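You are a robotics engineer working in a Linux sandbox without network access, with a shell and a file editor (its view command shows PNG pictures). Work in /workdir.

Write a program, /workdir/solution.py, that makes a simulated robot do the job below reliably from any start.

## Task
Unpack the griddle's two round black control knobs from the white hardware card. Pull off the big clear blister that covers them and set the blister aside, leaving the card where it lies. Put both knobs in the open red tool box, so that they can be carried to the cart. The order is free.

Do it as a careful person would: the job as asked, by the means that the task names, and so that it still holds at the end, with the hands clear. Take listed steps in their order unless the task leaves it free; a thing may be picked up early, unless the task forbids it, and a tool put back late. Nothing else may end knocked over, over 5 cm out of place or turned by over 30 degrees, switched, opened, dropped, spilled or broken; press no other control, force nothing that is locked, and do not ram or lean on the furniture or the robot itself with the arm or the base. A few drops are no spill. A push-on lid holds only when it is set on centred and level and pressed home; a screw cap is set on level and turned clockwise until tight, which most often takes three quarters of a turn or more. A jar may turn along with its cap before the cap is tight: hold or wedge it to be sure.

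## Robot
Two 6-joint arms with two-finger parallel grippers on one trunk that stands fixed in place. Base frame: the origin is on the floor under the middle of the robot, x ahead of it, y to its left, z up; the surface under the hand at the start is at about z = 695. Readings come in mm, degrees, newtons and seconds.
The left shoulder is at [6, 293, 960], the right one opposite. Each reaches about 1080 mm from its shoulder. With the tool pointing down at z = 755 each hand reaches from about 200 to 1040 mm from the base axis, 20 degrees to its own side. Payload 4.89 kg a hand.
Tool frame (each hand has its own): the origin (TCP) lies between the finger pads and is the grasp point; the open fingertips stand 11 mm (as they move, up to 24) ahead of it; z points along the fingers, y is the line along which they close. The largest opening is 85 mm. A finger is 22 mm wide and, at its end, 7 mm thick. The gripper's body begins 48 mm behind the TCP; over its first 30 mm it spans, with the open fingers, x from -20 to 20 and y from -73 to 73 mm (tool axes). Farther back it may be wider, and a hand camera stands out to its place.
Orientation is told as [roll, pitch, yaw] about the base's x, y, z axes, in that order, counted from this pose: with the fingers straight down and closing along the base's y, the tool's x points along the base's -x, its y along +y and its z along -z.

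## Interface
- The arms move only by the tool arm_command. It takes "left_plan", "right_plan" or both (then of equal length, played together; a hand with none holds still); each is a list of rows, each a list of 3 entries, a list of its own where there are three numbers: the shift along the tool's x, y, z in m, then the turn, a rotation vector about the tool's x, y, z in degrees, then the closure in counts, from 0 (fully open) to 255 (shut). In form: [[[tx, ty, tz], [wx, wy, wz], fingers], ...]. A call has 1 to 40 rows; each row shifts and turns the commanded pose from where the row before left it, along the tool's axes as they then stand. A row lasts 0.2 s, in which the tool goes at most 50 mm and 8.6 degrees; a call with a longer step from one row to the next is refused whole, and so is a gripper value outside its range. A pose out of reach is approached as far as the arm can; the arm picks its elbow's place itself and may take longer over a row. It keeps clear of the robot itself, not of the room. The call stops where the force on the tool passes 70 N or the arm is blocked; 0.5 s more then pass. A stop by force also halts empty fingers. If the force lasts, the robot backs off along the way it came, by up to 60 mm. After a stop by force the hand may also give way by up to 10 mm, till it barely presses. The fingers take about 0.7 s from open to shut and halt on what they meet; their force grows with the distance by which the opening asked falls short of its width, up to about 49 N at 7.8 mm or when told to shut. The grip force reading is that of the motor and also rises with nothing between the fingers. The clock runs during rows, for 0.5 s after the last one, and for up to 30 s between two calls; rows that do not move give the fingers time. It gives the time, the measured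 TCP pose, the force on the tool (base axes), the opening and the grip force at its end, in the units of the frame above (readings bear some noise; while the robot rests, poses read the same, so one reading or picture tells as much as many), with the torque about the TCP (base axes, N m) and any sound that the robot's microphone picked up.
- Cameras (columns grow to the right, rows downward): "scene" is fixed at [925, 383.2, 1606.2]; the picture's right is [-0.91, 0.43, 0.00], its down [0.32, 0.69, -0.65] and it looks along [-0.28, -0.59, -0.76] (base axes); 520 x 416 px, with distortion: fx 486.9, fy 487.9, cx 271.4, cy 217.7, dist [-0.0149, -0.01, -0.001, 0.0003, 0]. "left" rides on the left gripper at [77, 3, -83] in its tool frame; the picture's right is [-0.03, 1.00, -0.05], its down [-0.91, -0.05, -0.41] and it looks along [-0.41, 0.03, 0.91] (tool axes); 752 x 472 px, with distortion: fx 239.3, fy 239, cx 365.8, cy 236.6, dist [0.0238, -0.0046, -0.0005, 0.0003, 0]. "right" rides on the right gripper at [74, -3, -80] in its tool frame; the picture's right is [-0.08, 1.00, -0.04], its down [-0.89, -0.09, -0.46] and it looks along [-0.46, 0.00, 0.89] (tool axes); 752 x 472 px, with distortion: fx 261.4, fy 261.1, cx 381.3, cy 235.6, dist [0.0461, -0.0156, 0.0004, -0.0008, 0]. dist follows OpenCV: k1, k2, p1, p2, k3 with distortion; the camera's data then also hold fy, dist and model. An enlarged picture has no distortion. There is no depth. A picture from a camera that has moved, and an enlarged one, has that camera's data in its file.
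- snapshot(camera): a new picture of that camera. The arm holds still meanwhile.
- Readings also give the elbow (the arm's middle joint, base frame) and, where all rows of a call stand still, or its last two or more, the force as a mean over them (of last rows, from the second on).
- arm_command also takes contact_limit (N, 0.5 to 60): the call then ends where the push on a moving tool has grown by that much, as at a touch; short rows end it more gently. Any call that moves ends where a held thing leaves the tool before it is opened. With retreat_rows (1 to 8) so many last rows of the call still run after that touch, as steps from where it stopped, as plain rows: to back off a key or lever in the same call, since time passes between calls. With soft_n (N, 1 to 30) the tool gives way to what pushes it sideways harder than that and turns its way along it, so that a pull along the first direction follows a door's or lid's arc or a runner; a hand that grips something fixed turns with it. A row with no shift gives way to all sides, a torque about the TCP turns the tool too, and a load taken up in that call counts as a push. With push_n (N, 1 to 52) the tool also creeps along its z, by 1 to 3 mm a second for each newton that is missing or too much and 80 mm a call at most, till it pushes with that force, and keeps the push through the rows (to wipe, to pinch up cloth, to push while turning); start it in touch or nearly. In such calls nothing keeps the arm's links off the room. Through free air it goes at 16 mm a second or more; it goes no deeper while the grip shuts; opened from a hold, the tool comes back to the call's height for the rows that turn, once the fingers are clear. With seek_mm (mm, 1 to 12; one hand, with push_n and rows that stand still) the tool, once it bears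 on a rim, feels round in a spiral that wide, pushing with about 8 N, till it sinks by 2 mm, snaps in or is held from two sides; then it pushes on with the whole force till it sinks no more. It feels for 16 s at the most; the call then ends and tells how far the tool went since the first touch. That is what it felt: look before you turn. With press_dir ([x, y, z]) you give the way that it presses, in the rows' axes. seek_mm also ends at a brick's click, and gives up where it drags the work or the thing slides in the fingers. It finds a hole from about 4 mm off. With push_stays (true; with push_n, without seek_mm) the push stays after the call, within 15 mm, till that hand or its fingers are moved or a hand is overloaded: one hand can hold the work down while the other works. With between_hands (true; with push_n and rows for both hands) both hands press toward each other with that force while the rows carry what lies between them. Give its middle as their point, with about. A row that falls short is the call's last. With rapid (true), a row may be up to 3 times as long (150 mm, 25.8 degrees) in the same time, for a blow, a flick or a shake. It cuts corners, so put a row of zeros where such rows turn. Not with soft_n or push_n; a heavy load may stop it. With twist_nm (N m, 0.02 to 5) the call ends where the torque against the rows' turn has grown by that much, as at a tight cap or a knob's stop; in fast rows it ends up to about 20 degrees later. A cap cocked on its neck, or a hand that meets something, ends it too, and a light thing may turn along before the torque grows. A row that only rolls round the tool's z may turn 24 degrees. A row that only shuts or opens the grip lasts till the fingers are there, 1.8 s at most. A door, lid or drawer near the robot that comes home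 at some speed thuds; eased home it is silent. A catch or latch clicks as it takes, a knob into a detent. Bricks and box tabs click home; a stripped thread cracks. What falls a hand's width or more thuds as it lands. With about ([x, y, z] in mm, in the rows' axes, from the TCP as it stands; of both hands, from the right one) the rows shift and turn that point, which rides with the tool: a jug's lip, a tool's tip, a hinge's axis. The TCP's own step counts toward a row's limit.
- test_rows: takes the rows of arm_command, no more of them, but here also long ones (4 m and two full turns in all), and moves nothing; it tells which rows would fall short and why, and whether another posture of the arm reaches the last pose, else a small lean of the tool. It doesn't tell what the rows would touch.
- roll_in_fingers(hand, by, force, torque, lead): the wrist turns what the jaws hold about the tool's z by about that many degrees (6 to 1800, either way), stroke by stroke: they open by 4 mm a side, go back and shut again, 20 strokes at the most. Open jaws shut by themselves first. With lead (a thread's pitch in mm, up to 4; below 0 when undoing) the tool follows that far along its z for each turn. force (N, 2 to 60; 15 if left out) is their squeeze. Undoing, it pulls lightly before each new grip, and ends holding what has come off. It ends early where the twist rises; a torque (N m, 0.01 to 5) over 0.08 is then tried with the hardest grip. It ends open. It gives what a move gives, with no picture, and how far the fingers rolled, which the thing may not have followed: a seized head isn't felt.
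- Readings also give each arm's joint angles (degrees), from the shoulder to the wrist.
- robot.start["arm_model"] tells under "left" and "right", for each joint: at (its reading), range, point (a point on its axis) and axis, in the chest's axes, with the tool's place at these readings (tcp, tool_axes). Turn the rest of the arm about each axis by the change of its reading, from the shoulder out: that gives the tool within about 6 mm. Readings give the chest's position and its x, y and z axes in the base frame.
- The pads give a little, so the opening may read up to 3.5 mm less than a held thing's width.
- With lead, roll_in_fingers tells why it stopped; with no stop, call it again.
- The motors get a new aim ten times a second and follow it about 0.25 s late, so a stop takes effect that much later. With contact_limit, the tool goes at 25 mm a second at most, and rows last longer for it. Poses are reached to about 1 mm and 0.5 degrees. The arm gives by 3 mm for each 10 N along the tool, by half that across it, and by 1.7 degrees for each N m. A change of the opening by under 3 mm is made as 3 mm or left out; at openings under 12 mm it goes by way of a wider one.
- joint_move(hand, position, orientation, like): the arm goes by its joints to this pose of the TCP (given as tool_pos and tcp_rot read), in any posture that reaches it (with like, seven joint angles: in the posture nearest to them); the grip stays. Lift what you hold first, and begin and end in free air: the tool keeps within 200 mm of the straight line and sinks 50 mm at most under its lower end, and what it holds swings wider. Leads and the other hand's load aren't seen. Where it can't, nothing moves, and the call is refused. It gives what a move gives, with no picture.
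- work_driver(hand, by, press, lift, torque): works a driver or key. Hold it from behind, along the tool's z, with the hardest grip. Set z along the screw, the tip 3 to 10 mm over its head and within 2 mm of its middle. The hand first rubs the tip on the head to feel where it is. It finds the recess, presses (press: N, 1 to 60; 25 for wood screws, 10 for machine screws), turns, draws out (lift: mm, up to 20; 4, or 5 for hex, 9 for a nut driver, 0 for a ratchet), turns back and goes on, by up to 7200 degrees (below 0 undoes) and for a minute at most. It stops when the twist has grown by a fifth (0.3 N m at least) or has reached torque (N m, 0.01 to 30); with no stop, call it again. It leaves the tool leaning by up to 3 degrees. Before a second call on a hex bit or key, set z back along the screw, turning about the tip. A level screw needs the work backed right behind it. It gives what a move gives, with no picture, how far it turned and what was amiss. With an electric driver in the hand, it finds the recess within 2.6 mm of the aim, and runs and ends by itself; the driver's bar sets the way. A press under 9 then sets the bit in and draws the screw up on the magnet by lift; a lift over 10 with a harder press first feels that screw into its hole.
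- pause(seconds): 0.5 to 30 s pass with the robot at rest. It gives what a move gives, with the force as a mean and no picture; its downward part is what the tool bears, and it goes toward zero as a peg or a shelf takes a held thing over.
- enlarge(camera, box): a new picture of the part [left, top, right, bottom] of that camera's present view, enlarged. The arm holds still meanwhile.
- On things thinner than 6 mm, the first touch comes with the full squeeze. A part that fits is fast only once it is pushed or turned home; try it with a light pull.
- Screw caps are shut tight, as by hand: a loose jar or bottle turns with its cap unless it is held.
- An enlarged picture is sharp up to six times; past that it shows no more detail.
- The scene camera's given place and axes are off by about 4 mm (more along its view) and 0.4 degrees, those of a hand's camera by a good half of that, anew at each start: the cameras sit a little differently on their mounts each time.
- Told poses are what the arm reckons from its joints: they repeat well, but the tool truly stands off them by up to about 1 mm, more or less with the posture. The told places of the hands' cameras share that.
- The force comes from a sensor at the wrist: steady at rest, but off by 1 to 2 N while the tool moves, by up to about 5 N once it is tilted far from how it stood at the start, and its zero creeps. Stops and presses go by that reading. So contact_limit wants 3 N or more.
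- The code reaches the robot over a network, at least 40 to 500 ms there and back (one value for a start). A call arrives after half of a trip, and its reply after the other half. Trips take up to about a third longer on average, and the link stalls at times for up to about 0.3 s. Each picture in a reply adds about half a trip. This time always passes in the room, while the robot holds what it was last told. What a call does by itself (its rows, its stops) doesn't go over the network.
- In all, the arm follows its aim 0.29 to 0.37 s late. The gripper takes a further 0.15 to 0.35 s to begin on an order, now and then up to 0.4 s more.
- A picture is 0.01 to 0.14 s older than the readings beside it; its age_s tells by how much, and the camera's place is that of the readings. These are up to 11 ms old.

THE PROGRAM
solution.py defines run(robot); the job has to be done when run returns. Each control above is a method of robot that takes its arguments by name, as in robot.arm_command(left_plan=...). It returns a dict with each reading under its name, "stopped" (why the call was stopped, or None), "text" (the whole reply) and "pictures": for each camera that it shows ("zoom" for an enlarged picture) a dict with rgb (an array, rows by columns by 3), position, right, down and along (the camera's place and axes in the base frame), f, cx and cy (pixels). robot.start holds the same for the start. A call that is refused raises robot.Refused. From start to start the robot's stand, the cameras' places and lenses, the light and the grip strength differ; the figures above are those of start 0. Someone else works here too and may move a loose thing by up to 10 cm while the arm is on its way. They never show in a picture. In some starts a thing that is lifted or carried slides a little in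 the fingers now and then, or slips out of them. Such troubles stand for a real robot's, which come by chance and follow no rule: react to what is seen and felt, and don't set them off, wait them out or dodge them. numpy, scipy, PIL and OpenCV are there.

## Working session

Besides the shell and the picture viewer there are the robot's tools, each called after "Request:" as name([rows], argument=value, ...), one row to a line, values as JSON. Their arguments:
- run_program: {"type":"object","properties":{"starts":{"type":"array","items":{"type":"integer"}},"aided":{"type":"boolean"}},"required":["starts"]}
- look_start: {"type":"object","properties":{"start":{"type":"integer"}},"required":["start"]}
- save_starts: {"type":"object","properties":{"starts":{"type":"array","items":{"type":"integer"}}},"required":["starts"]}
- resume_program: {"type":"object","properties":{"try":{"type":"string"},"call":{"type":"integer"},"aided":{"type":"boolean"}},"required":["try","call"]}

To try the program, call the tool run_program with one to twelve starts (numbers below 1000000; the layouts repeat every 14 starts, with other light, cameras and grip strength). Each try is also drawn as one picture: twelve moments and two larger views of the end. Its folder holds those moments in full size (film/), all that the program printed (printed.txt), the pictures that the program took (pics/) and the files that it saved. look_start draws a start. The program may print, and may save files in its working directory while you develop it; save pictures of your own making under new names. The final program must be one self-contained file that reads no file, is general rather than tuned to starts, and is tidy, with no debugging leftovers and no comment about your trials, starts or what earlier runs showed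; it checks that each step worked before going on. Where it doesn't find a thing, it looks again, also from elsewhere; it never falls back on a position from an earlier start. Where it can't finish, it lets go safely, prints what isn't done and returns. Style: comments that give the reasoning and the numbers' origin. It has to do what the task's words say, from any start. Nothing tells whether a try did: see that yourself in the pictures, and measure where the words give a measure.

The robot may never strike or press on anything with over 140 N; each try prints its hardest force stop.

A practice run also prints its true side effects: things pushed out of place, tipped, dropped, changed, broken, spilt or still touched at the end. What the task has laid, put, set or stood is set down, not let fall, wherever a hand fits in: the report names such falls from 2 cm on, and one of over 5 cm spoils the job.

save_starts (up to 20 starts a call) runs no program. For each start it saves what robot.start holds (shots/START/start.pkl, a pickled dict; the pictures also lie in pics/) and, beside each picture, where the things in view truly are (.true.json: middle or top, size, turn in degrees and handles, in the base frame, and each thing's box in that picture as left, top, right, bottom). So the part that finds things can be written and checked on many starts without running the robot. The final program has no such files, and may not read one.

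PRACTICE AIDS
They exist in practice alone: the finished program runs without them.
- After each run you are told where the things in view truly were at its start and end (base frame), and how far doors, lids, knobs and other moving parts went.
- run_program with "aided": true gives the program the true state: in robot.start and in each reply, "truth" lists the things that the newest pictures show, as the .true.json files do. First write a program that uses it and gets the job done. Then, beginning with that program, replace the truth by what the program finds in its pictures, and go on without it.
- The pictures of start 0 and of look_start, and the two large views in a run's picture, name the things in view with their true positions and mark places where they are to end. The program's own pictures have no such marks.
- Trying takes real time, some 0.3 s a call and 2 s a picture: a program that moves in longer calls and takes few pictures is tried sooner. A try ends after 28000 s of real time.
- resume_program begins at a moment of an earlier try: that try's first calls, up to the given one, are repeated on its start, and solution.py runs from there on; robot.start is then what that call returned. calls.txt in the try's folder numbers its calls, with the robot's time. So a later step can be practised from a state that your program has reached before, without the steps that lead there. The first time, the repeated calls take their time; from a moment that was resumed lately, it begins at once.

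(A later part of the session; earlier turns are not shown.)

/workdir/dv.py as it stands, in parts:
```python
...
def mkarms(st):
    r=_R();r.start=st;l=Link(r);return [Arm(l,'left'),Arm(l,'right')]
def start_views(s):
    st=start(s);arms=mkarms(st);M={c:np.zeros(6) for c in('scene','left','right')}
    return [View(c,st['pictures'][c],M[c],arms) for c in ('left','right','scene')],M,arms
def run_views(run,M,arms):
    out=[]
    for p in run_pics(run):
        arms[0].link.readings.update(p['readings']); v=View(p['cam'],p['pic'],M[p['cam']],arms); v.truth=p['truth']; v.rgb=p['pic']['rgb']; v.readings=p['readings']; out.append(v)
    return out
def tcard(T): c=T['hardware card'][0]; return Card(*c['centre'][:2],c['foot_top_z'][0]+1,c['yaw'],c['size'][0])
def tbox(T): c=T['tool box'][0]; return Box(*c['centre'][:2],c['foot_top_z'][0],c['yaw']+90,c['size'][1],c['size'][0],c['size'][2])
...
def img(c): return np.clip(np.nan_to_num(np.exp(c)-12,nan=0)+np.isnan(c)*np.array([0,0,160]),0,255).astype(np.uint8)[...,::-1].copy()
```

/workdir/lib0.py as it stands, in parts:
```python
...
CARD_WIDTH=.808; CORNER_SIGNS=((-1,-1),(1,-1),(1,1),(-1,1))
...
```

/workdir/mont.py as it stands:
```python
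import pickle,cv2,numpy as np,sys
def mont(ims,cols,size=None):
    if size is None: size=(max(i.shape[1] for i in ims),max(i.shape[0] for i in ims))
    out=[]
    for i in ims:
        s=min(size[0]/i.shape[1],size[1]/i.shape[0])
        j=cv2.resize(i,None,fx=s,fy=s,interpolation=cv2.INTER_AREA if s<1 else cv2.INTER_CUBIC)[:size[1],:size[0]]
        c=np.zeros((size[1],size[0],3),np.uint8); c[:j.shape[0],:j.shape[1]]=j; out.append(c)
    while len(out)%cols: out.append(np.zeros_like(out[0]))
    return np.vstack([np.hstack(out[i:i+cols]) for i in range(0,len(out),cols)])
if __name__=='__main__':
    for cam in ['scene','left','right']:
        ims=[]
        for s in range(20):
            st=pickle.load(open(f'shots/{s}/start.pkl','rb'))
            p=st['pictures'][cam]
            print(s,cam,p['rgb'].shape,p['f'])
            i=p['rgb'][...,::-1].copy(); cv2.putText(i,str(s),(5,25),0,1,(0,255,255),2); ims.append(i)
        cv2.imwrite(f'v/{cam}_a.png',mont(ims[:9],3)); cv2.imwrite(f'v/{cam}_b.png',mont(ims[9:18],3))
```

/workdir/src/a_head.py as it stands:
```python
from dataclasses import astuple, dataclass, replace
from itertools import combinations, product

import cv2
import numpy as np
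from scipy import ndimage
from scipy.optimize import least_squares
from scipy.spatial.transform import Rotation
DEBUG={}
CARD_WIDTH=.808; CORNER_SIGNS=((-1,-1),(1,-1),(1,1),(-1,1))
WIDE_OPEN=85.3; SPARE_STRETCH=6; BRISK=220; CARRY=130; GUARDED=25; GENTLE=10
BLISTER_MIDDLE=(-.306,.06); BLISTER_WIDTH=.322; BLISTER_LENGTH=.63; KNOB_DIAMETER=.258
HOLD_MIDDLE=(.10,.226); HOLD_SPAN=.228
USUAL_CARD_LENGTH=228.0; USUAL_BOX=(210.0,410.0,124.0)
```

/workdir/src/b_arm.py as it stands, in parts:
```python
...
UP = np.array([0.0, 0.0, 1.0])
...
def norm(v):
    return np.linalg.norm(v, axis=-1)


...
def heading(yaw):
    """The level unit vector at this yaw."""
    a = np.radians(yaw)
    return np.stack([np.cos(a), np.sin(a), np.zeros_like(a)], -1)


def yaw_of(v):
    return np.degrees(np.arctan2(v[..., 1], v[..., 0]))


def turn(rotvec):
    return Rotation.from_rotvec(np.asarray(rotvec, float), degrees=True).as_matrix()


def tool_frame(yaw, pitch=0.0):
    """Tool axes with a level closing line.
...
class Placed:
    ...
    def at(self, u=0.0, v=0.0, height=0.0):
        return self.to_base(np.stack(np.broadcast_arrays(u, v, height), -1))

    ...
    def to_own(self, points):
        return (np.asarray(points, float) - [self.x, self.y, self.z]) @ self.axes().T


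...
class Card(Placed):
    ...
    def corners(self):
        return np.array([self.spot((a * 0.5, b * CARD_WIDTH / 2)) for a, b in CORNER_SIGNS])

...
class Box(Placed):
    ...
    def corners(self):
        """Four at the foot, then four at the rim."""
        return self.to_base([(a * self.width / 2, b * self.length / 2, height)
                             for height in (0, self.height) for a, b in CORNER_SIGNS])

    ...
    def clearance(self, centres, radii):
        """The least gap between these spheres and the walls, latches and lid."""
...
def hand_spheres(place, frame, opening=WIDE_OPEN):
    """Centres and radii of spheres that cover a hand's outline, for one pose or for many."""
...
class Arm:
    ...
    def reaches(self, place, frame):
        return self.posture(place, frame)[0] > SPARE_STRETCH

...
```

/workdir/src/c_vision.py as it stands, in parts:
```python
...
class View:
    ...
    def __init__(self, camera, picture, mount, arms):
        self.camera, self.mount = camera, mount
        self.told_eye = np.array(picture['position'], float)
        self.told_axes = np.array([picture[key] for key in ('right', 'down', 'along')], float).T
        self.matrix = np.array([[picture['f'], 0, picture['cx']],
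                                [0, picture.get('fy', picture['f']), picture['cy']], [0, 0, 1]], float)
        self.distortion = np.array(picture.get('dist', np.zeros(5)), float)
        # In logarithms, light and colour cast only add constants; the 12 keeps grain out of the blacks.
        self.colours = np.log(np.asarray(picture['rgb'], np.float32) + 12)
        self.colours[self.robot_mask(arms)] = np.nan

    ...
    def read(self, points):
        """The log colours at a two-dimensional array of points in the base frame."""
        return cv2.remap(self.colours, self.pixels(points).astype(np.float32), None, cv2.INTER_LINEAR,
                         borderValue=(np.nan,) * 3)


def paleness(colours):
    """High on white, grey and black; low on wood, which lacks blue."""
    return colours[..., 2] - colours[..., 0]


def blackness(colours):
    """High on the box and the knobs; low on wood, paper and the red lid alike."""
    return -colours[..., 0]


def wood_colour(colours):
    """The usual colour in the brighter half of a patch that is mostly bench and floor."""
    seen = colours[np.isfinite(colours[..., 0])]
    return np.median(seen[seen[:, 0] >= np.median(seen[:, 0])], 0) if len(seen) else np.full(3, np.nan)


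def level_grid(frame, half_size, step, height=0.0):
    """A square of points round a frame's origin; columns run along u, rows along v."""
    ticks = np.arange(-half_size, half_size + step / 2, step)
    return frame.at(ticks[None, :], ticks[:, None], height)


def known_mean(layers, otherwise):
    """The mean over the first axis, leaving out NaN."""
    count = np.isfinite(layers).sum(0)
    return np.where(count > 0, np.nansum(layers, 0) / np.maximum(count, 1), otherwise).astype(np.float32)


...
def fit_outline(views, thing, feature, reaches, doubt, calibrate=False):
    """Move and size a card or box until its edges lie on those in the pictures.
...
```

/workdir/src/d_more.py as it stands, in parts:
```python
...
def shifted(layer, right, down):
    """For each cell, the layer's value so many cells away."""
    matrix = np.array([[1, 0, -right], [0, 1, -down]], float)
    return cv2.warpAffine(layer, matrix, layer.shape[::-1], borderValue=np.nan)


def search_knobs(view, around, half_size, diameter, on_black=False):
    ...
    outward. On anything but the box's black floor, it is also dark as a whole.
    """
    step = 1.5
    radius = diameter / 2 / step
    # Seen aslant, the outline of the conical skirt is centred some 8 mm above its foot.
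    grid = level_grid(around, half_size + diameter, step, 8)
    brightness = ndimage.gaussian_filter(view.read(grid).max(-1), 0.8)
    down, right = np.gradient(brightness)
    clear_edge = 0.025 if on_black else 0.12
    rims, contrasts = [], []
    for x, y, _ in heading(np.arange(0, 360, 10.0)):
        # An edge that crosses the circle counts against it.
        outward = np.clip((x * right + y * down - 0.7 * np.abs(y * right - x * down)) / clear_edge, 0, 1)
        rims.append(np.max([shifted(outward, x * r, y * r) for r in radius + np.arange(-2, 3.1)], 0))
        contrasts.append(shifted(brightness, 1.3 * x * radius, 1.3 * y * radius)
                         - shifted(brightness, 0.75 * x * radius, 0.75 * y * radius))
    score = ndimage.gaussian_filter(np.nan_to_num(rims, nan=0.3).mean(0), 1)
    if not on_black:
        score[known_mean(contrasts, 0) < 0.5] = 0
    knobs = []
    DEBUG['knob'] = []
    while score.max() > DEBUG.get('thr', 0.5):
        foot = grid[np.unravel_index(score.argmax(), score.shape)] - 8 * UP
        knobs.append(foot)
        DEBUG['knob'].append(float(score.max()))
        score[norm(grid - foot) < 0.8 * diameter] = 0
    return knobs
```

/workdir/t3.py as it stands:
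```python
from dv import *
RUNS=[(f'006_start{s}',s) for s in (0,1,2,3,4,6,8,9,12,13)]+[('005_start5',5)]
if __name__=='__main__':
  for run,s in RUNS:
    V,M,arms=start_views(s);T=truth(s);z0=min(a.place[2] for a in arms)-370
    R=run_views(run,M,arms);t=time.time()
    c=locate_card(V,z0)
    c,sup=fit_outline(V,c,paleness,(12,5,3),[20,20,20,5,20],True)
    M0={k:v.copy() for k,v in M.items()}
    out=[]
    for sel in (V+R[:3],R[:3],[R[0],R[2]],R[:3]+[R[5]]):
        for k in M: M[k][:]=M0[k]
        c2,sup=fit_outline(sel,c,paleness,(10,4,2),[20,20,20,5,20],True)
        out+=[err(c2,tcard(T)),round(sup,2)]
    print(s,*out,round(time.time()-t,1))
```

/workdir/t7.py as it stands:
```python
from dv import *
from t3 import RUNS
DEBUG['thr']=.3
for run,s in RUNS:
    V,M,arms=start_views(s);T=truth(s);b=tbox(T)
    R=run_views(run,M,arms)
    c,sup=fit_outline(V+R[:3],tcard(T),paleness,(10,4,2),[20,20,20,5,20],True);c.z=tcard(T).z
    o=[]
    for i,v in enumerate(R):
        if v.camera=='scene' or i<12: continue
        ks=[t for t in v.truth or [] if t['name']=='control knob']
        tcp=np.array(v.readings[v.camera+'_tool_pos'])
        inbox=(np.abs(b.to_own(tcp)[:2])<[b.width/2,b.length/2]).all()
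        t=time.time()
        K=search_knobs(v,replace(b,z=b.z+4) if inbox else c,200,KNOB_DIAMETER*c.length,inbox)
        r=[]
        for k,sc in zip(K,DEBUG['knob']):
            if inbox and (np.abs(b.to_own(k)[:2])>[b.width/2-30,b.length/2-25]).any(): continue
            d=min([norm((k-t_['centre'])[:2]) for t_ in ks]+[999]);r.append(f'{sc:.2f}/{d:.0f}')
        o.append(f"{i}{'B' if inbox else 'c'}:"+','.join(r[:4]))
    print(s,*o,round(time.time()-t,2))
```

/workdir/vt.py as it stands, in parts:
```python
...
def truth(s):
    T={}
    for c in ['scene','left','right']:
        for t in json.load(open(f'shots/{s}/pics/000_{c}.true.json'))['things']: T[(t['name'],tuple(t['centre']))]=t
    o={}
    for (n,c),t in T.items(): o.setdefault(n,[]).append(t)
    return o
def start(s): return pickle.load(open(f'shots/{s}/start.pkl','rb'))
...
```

View /workdir/v/a.png

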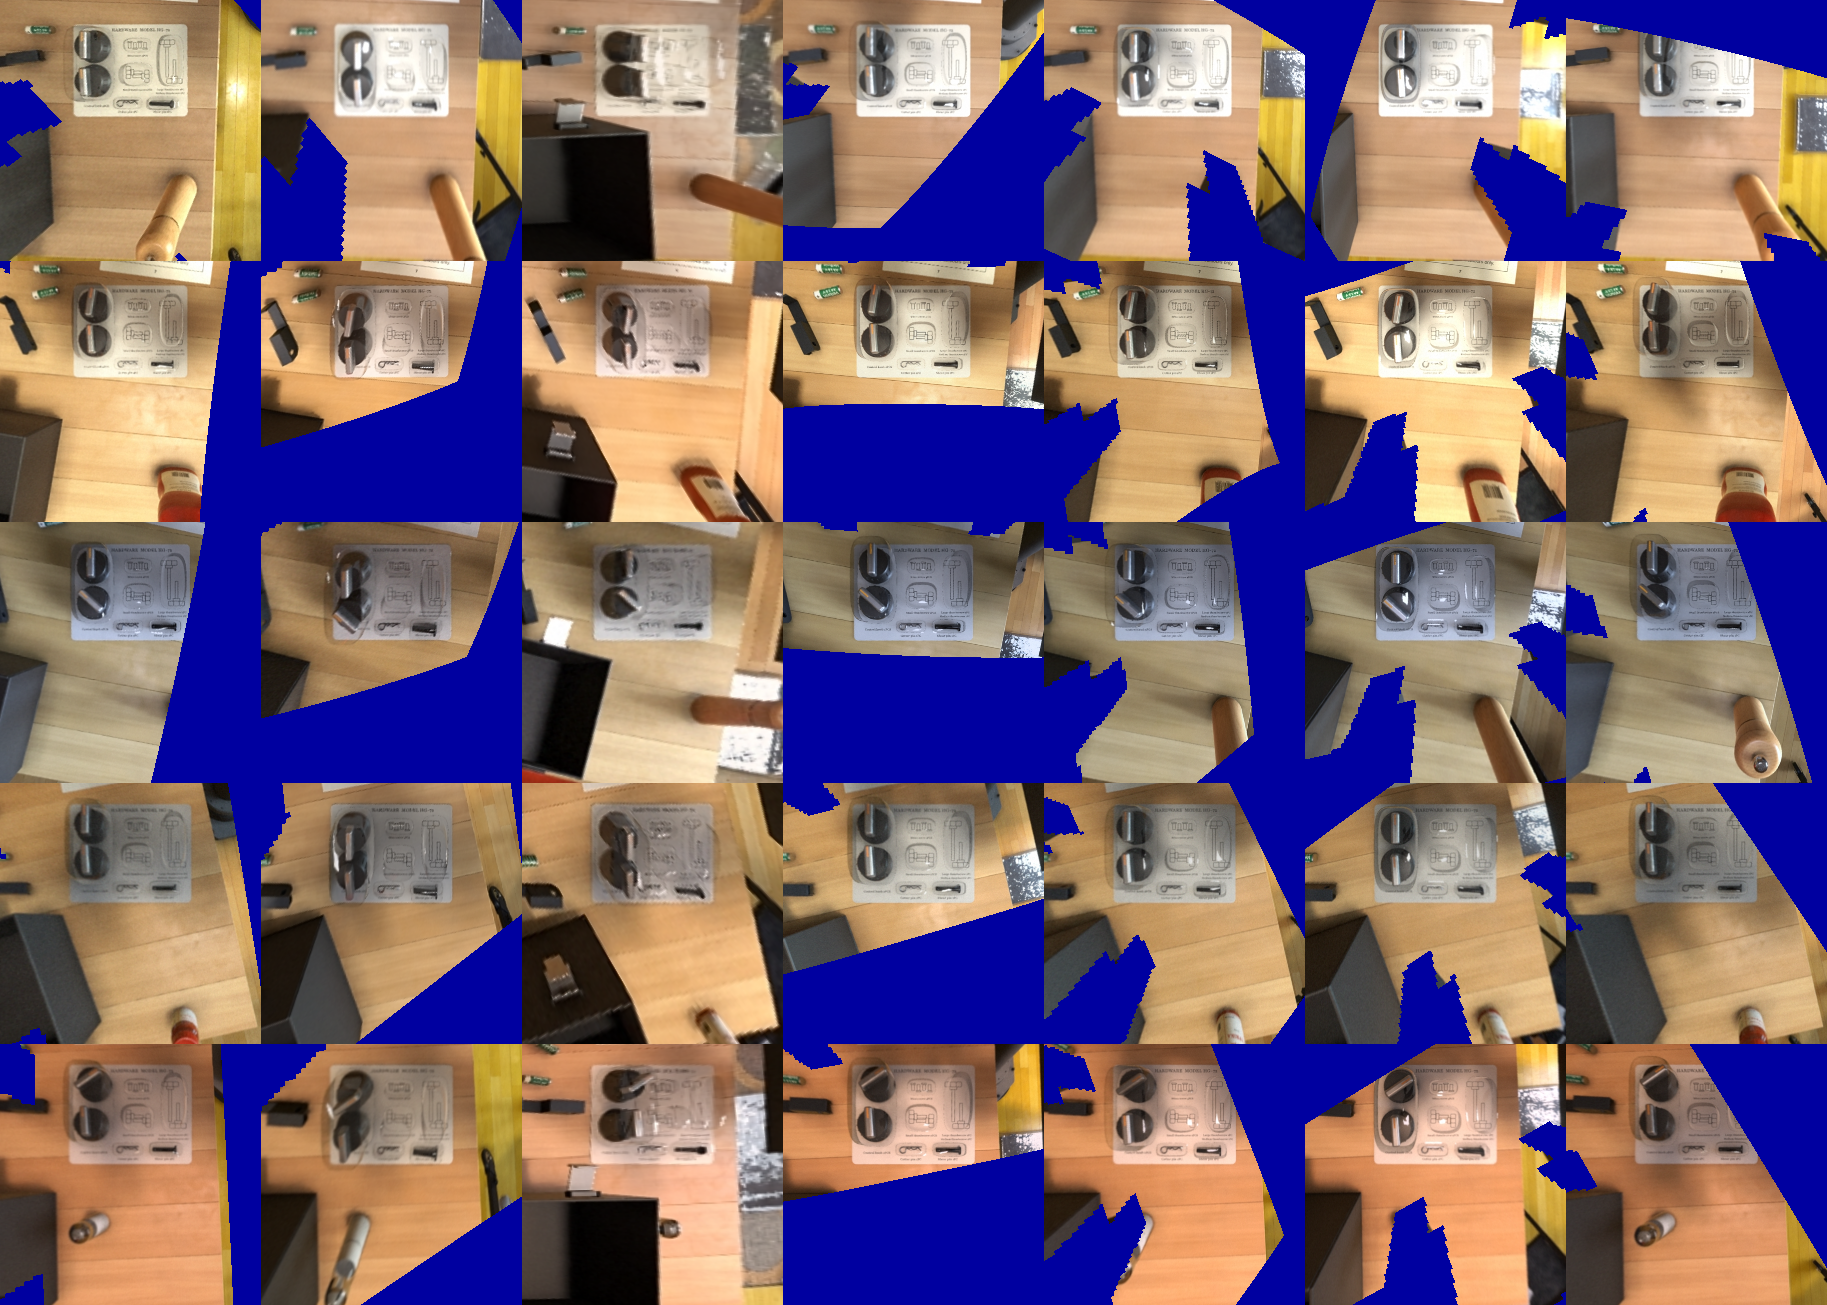

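```bash
cd /workdir && python - <<'E'
s=open('src/d_more.py').read()
s=s.replace("clear_edge = 0.025 if on_black else 0.12","faint, clear = (0.015, 0.06) if on_black else (0.03, 0.15)")
s=s.replace("outward = np.clip((x * right + y * down - 0.7 * np.abs(y * right - x * down)) / clear_edge, 0, 1)","slope = x * right + y * down - 0.7 * np.abs(y * right - x * down)\n        outward = np.clip((slope - faint) / (clear - faint), 0, 1)")
s=s.replace("- shifted(brightness, 0.75 * x * radius, 0.75 * y * radius))","- shifted(brightness, 0.85 * x * radius, 0.85 * y * radius))")
s=s.replace("score[known_mean(contrasts, 0) < 0.5] = 0","DEBUG['con']=known_mean(contrasts, 0)\n        score[known_mean(contrasts, 0) < 0.3] = 0")
s=s.replace("DEBUG['knob'].append(float(score.max()))","DEBUG['knob'].append((float(score.max()), 0 if on_black else float(DEBUG['con'].flat[score.argmax()])))")
s+='''def map_room(views, card, box):
    """Measure the bare bench round the card.

    Returns two functions of points: their distance from the nearest thing
    beside the card, and from the nearest place that isn't bare bench for sure.
    """
    step, half_size = 2.0, 450
    grid = level_grid(card, half_size, step)
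    cells = card.to_own(grid)[..., :2]
    off_card = (np.abs(cells) - np.array([1, CARD_WIDTH]) * card.length / 2).max(-1)
    votes = []
    for view in views:
        colours = view.read(grid)
        unseen = ndimage.binary_dilation(np.isnan(colours[..., 0]), iterations=5)
        # Closing wipes out the thin dark seams between the planks.
        colours = cv2.morphologyEx(np.nan_to_num(colours - wood_colour(colours[(off_card > 10) & (off_card < 40)])),
                                   cv2.MORPH_CLOSE, np.ones((3, 3)))
        edges = np.max([ndimage.gaussian_gradient_magnitude(colours[..., i], 1) for i in range(3)], 0)
        tint = cv2.blur(np.maximum(np.abs(paleness(colours)), np.abs(colours[..., 0] - colours[..., 1])), (3, 3))
        marked = (edges > 0.045) | (tint > 0.25) | (blackness(colours) > 1.1)
        votes.append(np.where(unseen, np.nan, ndimage.binary_dilation(marked, iterations=2)))
    taken = ndimage.binary_opening(known_mean(votes, 1) >= 0.5, iterations=2)
    # The floor may have the bench's colour. But the bench is oblong and about
    # square with the box, so it reaches as far each way as card and box do.
    bench = np.ones_like(taken)
    feet = np.r_[card.corners(), box.corners()[:4]]
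    for side, skew in product(range(0, 360, 90), (-12, 12)):
        outward = heading(box.yaw + side + skew)
        bench &= grid @ outward < (feet @ outward).max() + 10
    DEBUG['room'] = taken, bench

    def distance_from(mask):
        distances = ndimage.distance_transform_edt(~mask) * step

        def lookup(points):
            index = np.clip(np.rint((card.to_own(points) + half_size) / step).astype(int), 0, len(grid) - 1)
            return distances[index[..., 1], index[..., 0]]
        return lookup

    return distance_from(taken & bench & (off_card > 25)), distance_from(taken | ~bench | (off_card < 0))


'''
open('src/d_more.py','w').write(s)
s=open('t7.py').read()
s=s.replace("r.append(f'{sc:.2f}/{d:.0f}')","r.append(f'{sc[0]*100:.0f}/{d:.0f}'+(f'/{sc[1]:.1f}' if sc[1] and d<20 else ''))").replace("r[:4]","r[:3]").replace("        t=time.time()","        t=time.time()\n        if v.readings[v.camera+'_grip_width']<62: continue")
open('t7.py','w').write(s)
E
cat > t8.py <<'E'
from dv import *
from t3 import RUNS
ims=[]
for run,s in RUNS:
    V,M,arms=start_views(s);T=truth(s);b=tbox(T);b.width-=18
    R=run_views(run,M,arms)
    c,sup=fit_outline(V+R[:3],tcard(T),paleness,(10,4,2),[20,20,20,5,20],True)
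    t=time.time();map_room(R[:3]+[R[4]],c,b);tk,be=DEBUG['room']
    im=img(R[4].read(level_grid(c,450,2)));im[tk]=im[tk]//2+np.array([0,0,127],np.uint8);im[~be]//=2
    ims.append(im[::-1])
print(time.time()-t)
cv2.imwrite('v/a.png',mont(ims,4))
E
python t7.py & python t8.py; wait
```

```text
0.18985939025878906
0 13c:91/1/0.7,90/1/0.6,51/309 15c:81/1/0.8,73/11/0.9,49/242 18B:90/2,30/249,30/242 19c:90/1/0.7,51/310,45/323 21c:85/2/0.9,46/237,46/138 24B:92/2,90/1,38/160 25c:51/504,45/486,44/549 0.27
1 13c:90/1/0.7,84/3/0.5,50/170 15c:77/1/0.7,71/11/0.9,52/295 18B:82/1 19c:90/1/0.7,49/170,46/146 21c:85/1/0.9,53/142,52/167 24B:87/1,80/1,31/51 25c:51/274,45/220,42/545 0.24
2 13c:90/1/0.6,89/2/0.7,43/325 15c:83/1/0.8,73/9/0.9,38/122 18B:84/1,30/304,30/297 19c:90/2/0.8,43/325,42/122 21c:88/1/1.0,46/149,40/104 24B:87/1,67/2,37/54 25c:45/556,39/122,37/525 0.25
3 13c:99/2/0.9,92/2/0.9,47/332 15c:89/3/0.9,71/6/0.9,45/165 18B:86/2,30/290,30/281 19c:92/2/0.9,46/346,44/120 21c:90/2/1.0,48/164,47/260 24B:92/1,65/7,36/57 25c:49/580,45/120,43/531 0.2
4 13c:91/2/0.6,91/3/0.8,47/178 15c:82/0/0.7,71/13/0.9,49/165 18B:86/3 19c:91/1/0.7,50/123,40/87 21c:85/1/0.8,48/129,43/121 0.19
6 13c:90/1/0.6,88/1/0.6,55/195 15c:78/0/0.7,69/13/0.7,54/142 18B:69/2,47/64,43/82 19c:88/1/0.7,54/330,49/178 21c:81/1/0.8,58/138,50/175 24B:73/1,73/1,62/59 25c:54/519,49/296,46/244 0.18
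8 13c:97/2/0.8,92/3/0.8,49/340 15c:89/1/0.9,75/7/0.9,46/175 18c:92/3/0.8,48/340,45/176 20c:90/1/0.9,55/174,38/134 0.0
9 13c:93/0/0.7,87/1/0.8,50/338 15c:78/2/0.8,67/15/0.7,46/278 18B:76/2,44/57,39/91 19c:88/1/0.8,50/338,41/106 21c:81/2/0.9,53/276,49/158 24B:84/1,79/6,47/44 25c:50/582,40/106,39/399 0.17
12 13c:91/3/0.7,88/0/0.4,49/325 15c:83/2/0.7,71/13/0.9,50/143 18B:91/0,39/91,31/51 19c:91/1/0.7,50/326,41/144 21c:85/1/0.8,43/171,41/328 24B:87/2,87/2,44/55 25c:50/544,39/141,38/576 0.16
13 13c:93/1/0.9,92/2/1.0,52/338 15c:81/3/0.8,73/3/1.0,47/143 18B:91/1 19c:92/2/0.9,51/341,41/134 21c:89/4/1.1,41/187,41/161 24B:93/3,86/1,37/50 25c:51/573,40/138,39/594 0.18
5 13c:99/1/0.7,93/1/0.8,48/177 15c:83/2/0.8,71/4/0.9,47/117 18c:92/1/0.9,49/167,43/335 20c:88/4/1.0,52/112,49/148 23B:83/2,54/13,30/142 24c:46/131,43/581,41/66 0.17
```

View /workdir/v/a.png

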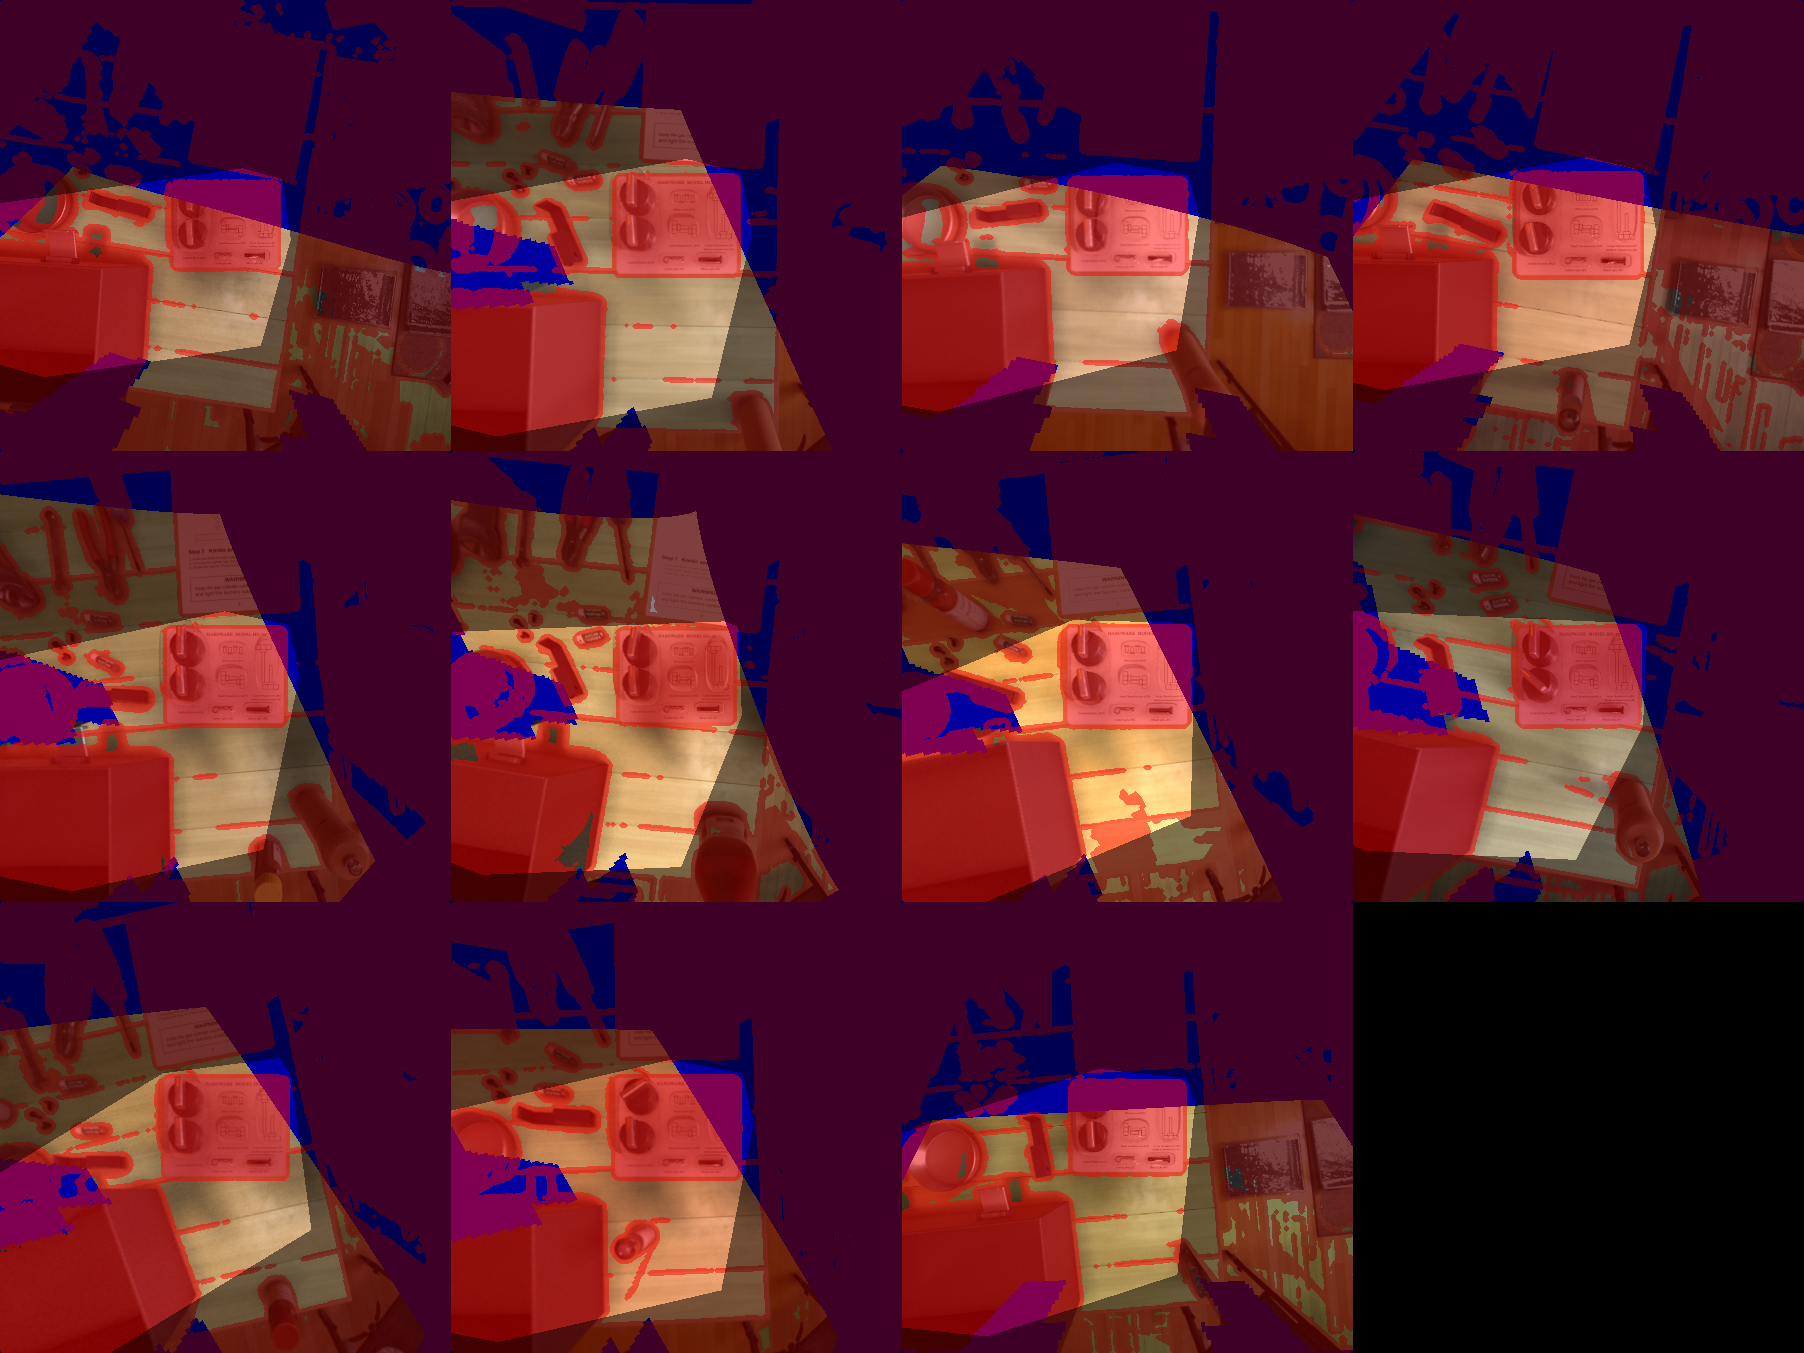

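```bash
cd /workdir
python - <<'E'
s=open('src/d_more.py').read()
s=s.replace("""        unseen = ndimage.binary_dilation(np.isnan(colours[..., 0]), iterations=5)
""","""        unseen = ndimage.binary_dilation(np.isnan(colours[..., 0]), iterations=5)
        burnt_out = colours[..., 0] > np.log(245 + GRAIN)
""")
s=s.replace("(tint > 0.25)","((tint > 0.25) & ~burnt_out)").replace("edges > 0.045","edges > 0.05")
s=s.replace("""    taken = ndimage.binary_opening(known_mean(votes, 1) >= 0.5, iterations=2)
""","""    # Marks under 18 mm wide are single edges, such as the step from one plank to the next.
    disc = cv2.getStructuringElement(cv2.MORPH_ELLIPSE, (9, 9))
    taken = ndimage.binary_opening(known_mean(votes, 1) >= 0.5, disc, border_value=1)
""").replace("(-12, 12)","(-8, 8)")
open('src/d_more.py','w').write(s)
s=open('src/c_vision.py').read()
s=s.replace("""        # In logarithms, light and colour cast only add constants; the 12 keeps grain out of the blacks.
        self.colours = np.log(np.asarray(picture['rgb'], np.float32) + 12)""","""        # In logarithms, light and colour cast only add constants.
        self.colours = np.log(np.asarray(picture['rgb'], np.float32) + GRAIN)""")
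open('src/c_vision.py','w').write(s)
open('src/a_head.py','a').write('GRAIN=12\n')
E
python t8.py &
cat > t9.py <<'E'
from dv import *
def rbox(T):
    b=tbox(T);b.width-=18;b.height-=8;return b
if __name__=='__main__':
  for s in range(14):
    st=start(s);arms=mkarms(st);b=rbox(truth(s));o=[]
    P=b.at(np.arange(-b.width/2+42,b.width/2-42,10)[:,None],np.arange(-b.length/2+42,b.length/2-42,10)[None],28).reshape(-1,3)
    D=norm(P[:,None]-P)>85
    for a in arms:
        for name in ('vert','pitch','any'):
            if name=='vert': Fs=[(tool_frame(b.yaw+y),0) for y in range(0,360,15)]
            elif name=='pitch': Fs=[(tool_frame(b.yaw+y,p),abs(p)) for y in range(0,360,15) for p in (-20,-10,0,10,20,30)]
            else: Fs=[(turn(-l*heading(yaw_of(b.at()-a.base)+90+d))@tool_frame(b.yaw+y),l) for y in range(0,360,15) for l in (0,7,14,21) for d in (-40,0,40)]
            S=np.full((len(Fs),len(P)),-99.)
            for k,(F,l) in enumerate(Fs):
                ok=a.reaches(P,F)&a.reaches(P+25*UP,F)
                if ok.any(): S[k,ok]=b.clearance(*hand_spheres(P[ok],F,72))
            sc=(np.minimum(S,25)-.2*np.array([l for _,l in Fs])[:,None]);k=sc.argmax(0);best=sc.max(0)
            pair=np.where(D,np.minimum(best[:,None],best),-999);i,j=np.unravel_index(pair.argmax(),pair.shape)
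            if pair.max()>-50:o.append(f"{a.name[0]}-{name} {S[k[i],i]:.0f}@{Fs[k[i]][1]},{S[k[j],j]:.0f}@{Fs[k[j]][1]}")
    print(s,*o,sep=' | ')
E
python t9.py; wait
```

```text
0 | l-pitch -4@30,6@30 | l-any -1@21,-1@14 | r-vert 24@0,24@0 | r-pitch 24@0,24@0 | r-any 24@0,24@0
1 | l-vert 26@0,26@0 | l-pitch 26@0,26@0 | l-any 26@0,26@0
2 | l-pitch 2@10,9@30 | l-any 2@21,2@14 | r-pitch 26@30,25@20 | r-any 31@21,27@21
3 | l-pitch -7@30,-8@20 | l-any -12@21,-10@21 | r-pitch 26@30,23@20 | r-any 26@21,23@21
4 | l-vert -4@0,7@0 | l-pitch 27@30,25@30 | l-any 26@21,24@14 | r-pitch -6@10,-9@30 | r-any -9@21,-4@21
5 | r-vert 28@0,28@0 | r-pitch 28@0,28@0 | r-any 28@0,28@0
6 | l-vert 26@0,26@0 | l-pitch 26@0,26@0 | l-any 26@0,26@0
7 | l-vert -3@0,-4@0 | l-pitch 16@0,26@30 | l-any 22@21,19@21 | r-vert 16@0,19@0 | r-pitch 24@0,28@10 | r-any 26@7,24@0
8 | l-vert 16@0,7@0 | l-pitch 25@20,29@20 | l-any 26@14,30@14 | r-pitch 16@30,21@30 | r-any 15@21,9@14
9 | l-vert 26@0,26@0 | l-pitch 26@0,26@0 | l-any 26@0,26@0
10 | l-vert -3@0,-1@0 | l-pitch 15@20,17@30 | l-any 19@21,16@7 | r-pitch 19@30,24@30 | r-any 27@21,22@21
11 | l-vert -3@0,-1@0 | l-pitch 23@0,26@30 | l-any 23@0,28@21 | r-vert -10@0,-6@0 | r-pitch 22@20,24@20 | r-any 23@7,30@21
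12 | l-vert 26@0,26@0 | l-pitch 26@0,26@0 | l-any 26@0,26@0
13 | l-vert 26@0,26@0 | l-pitch 26@0,26@0 | l-any 26@0,26@0
0.16915488243103027
```

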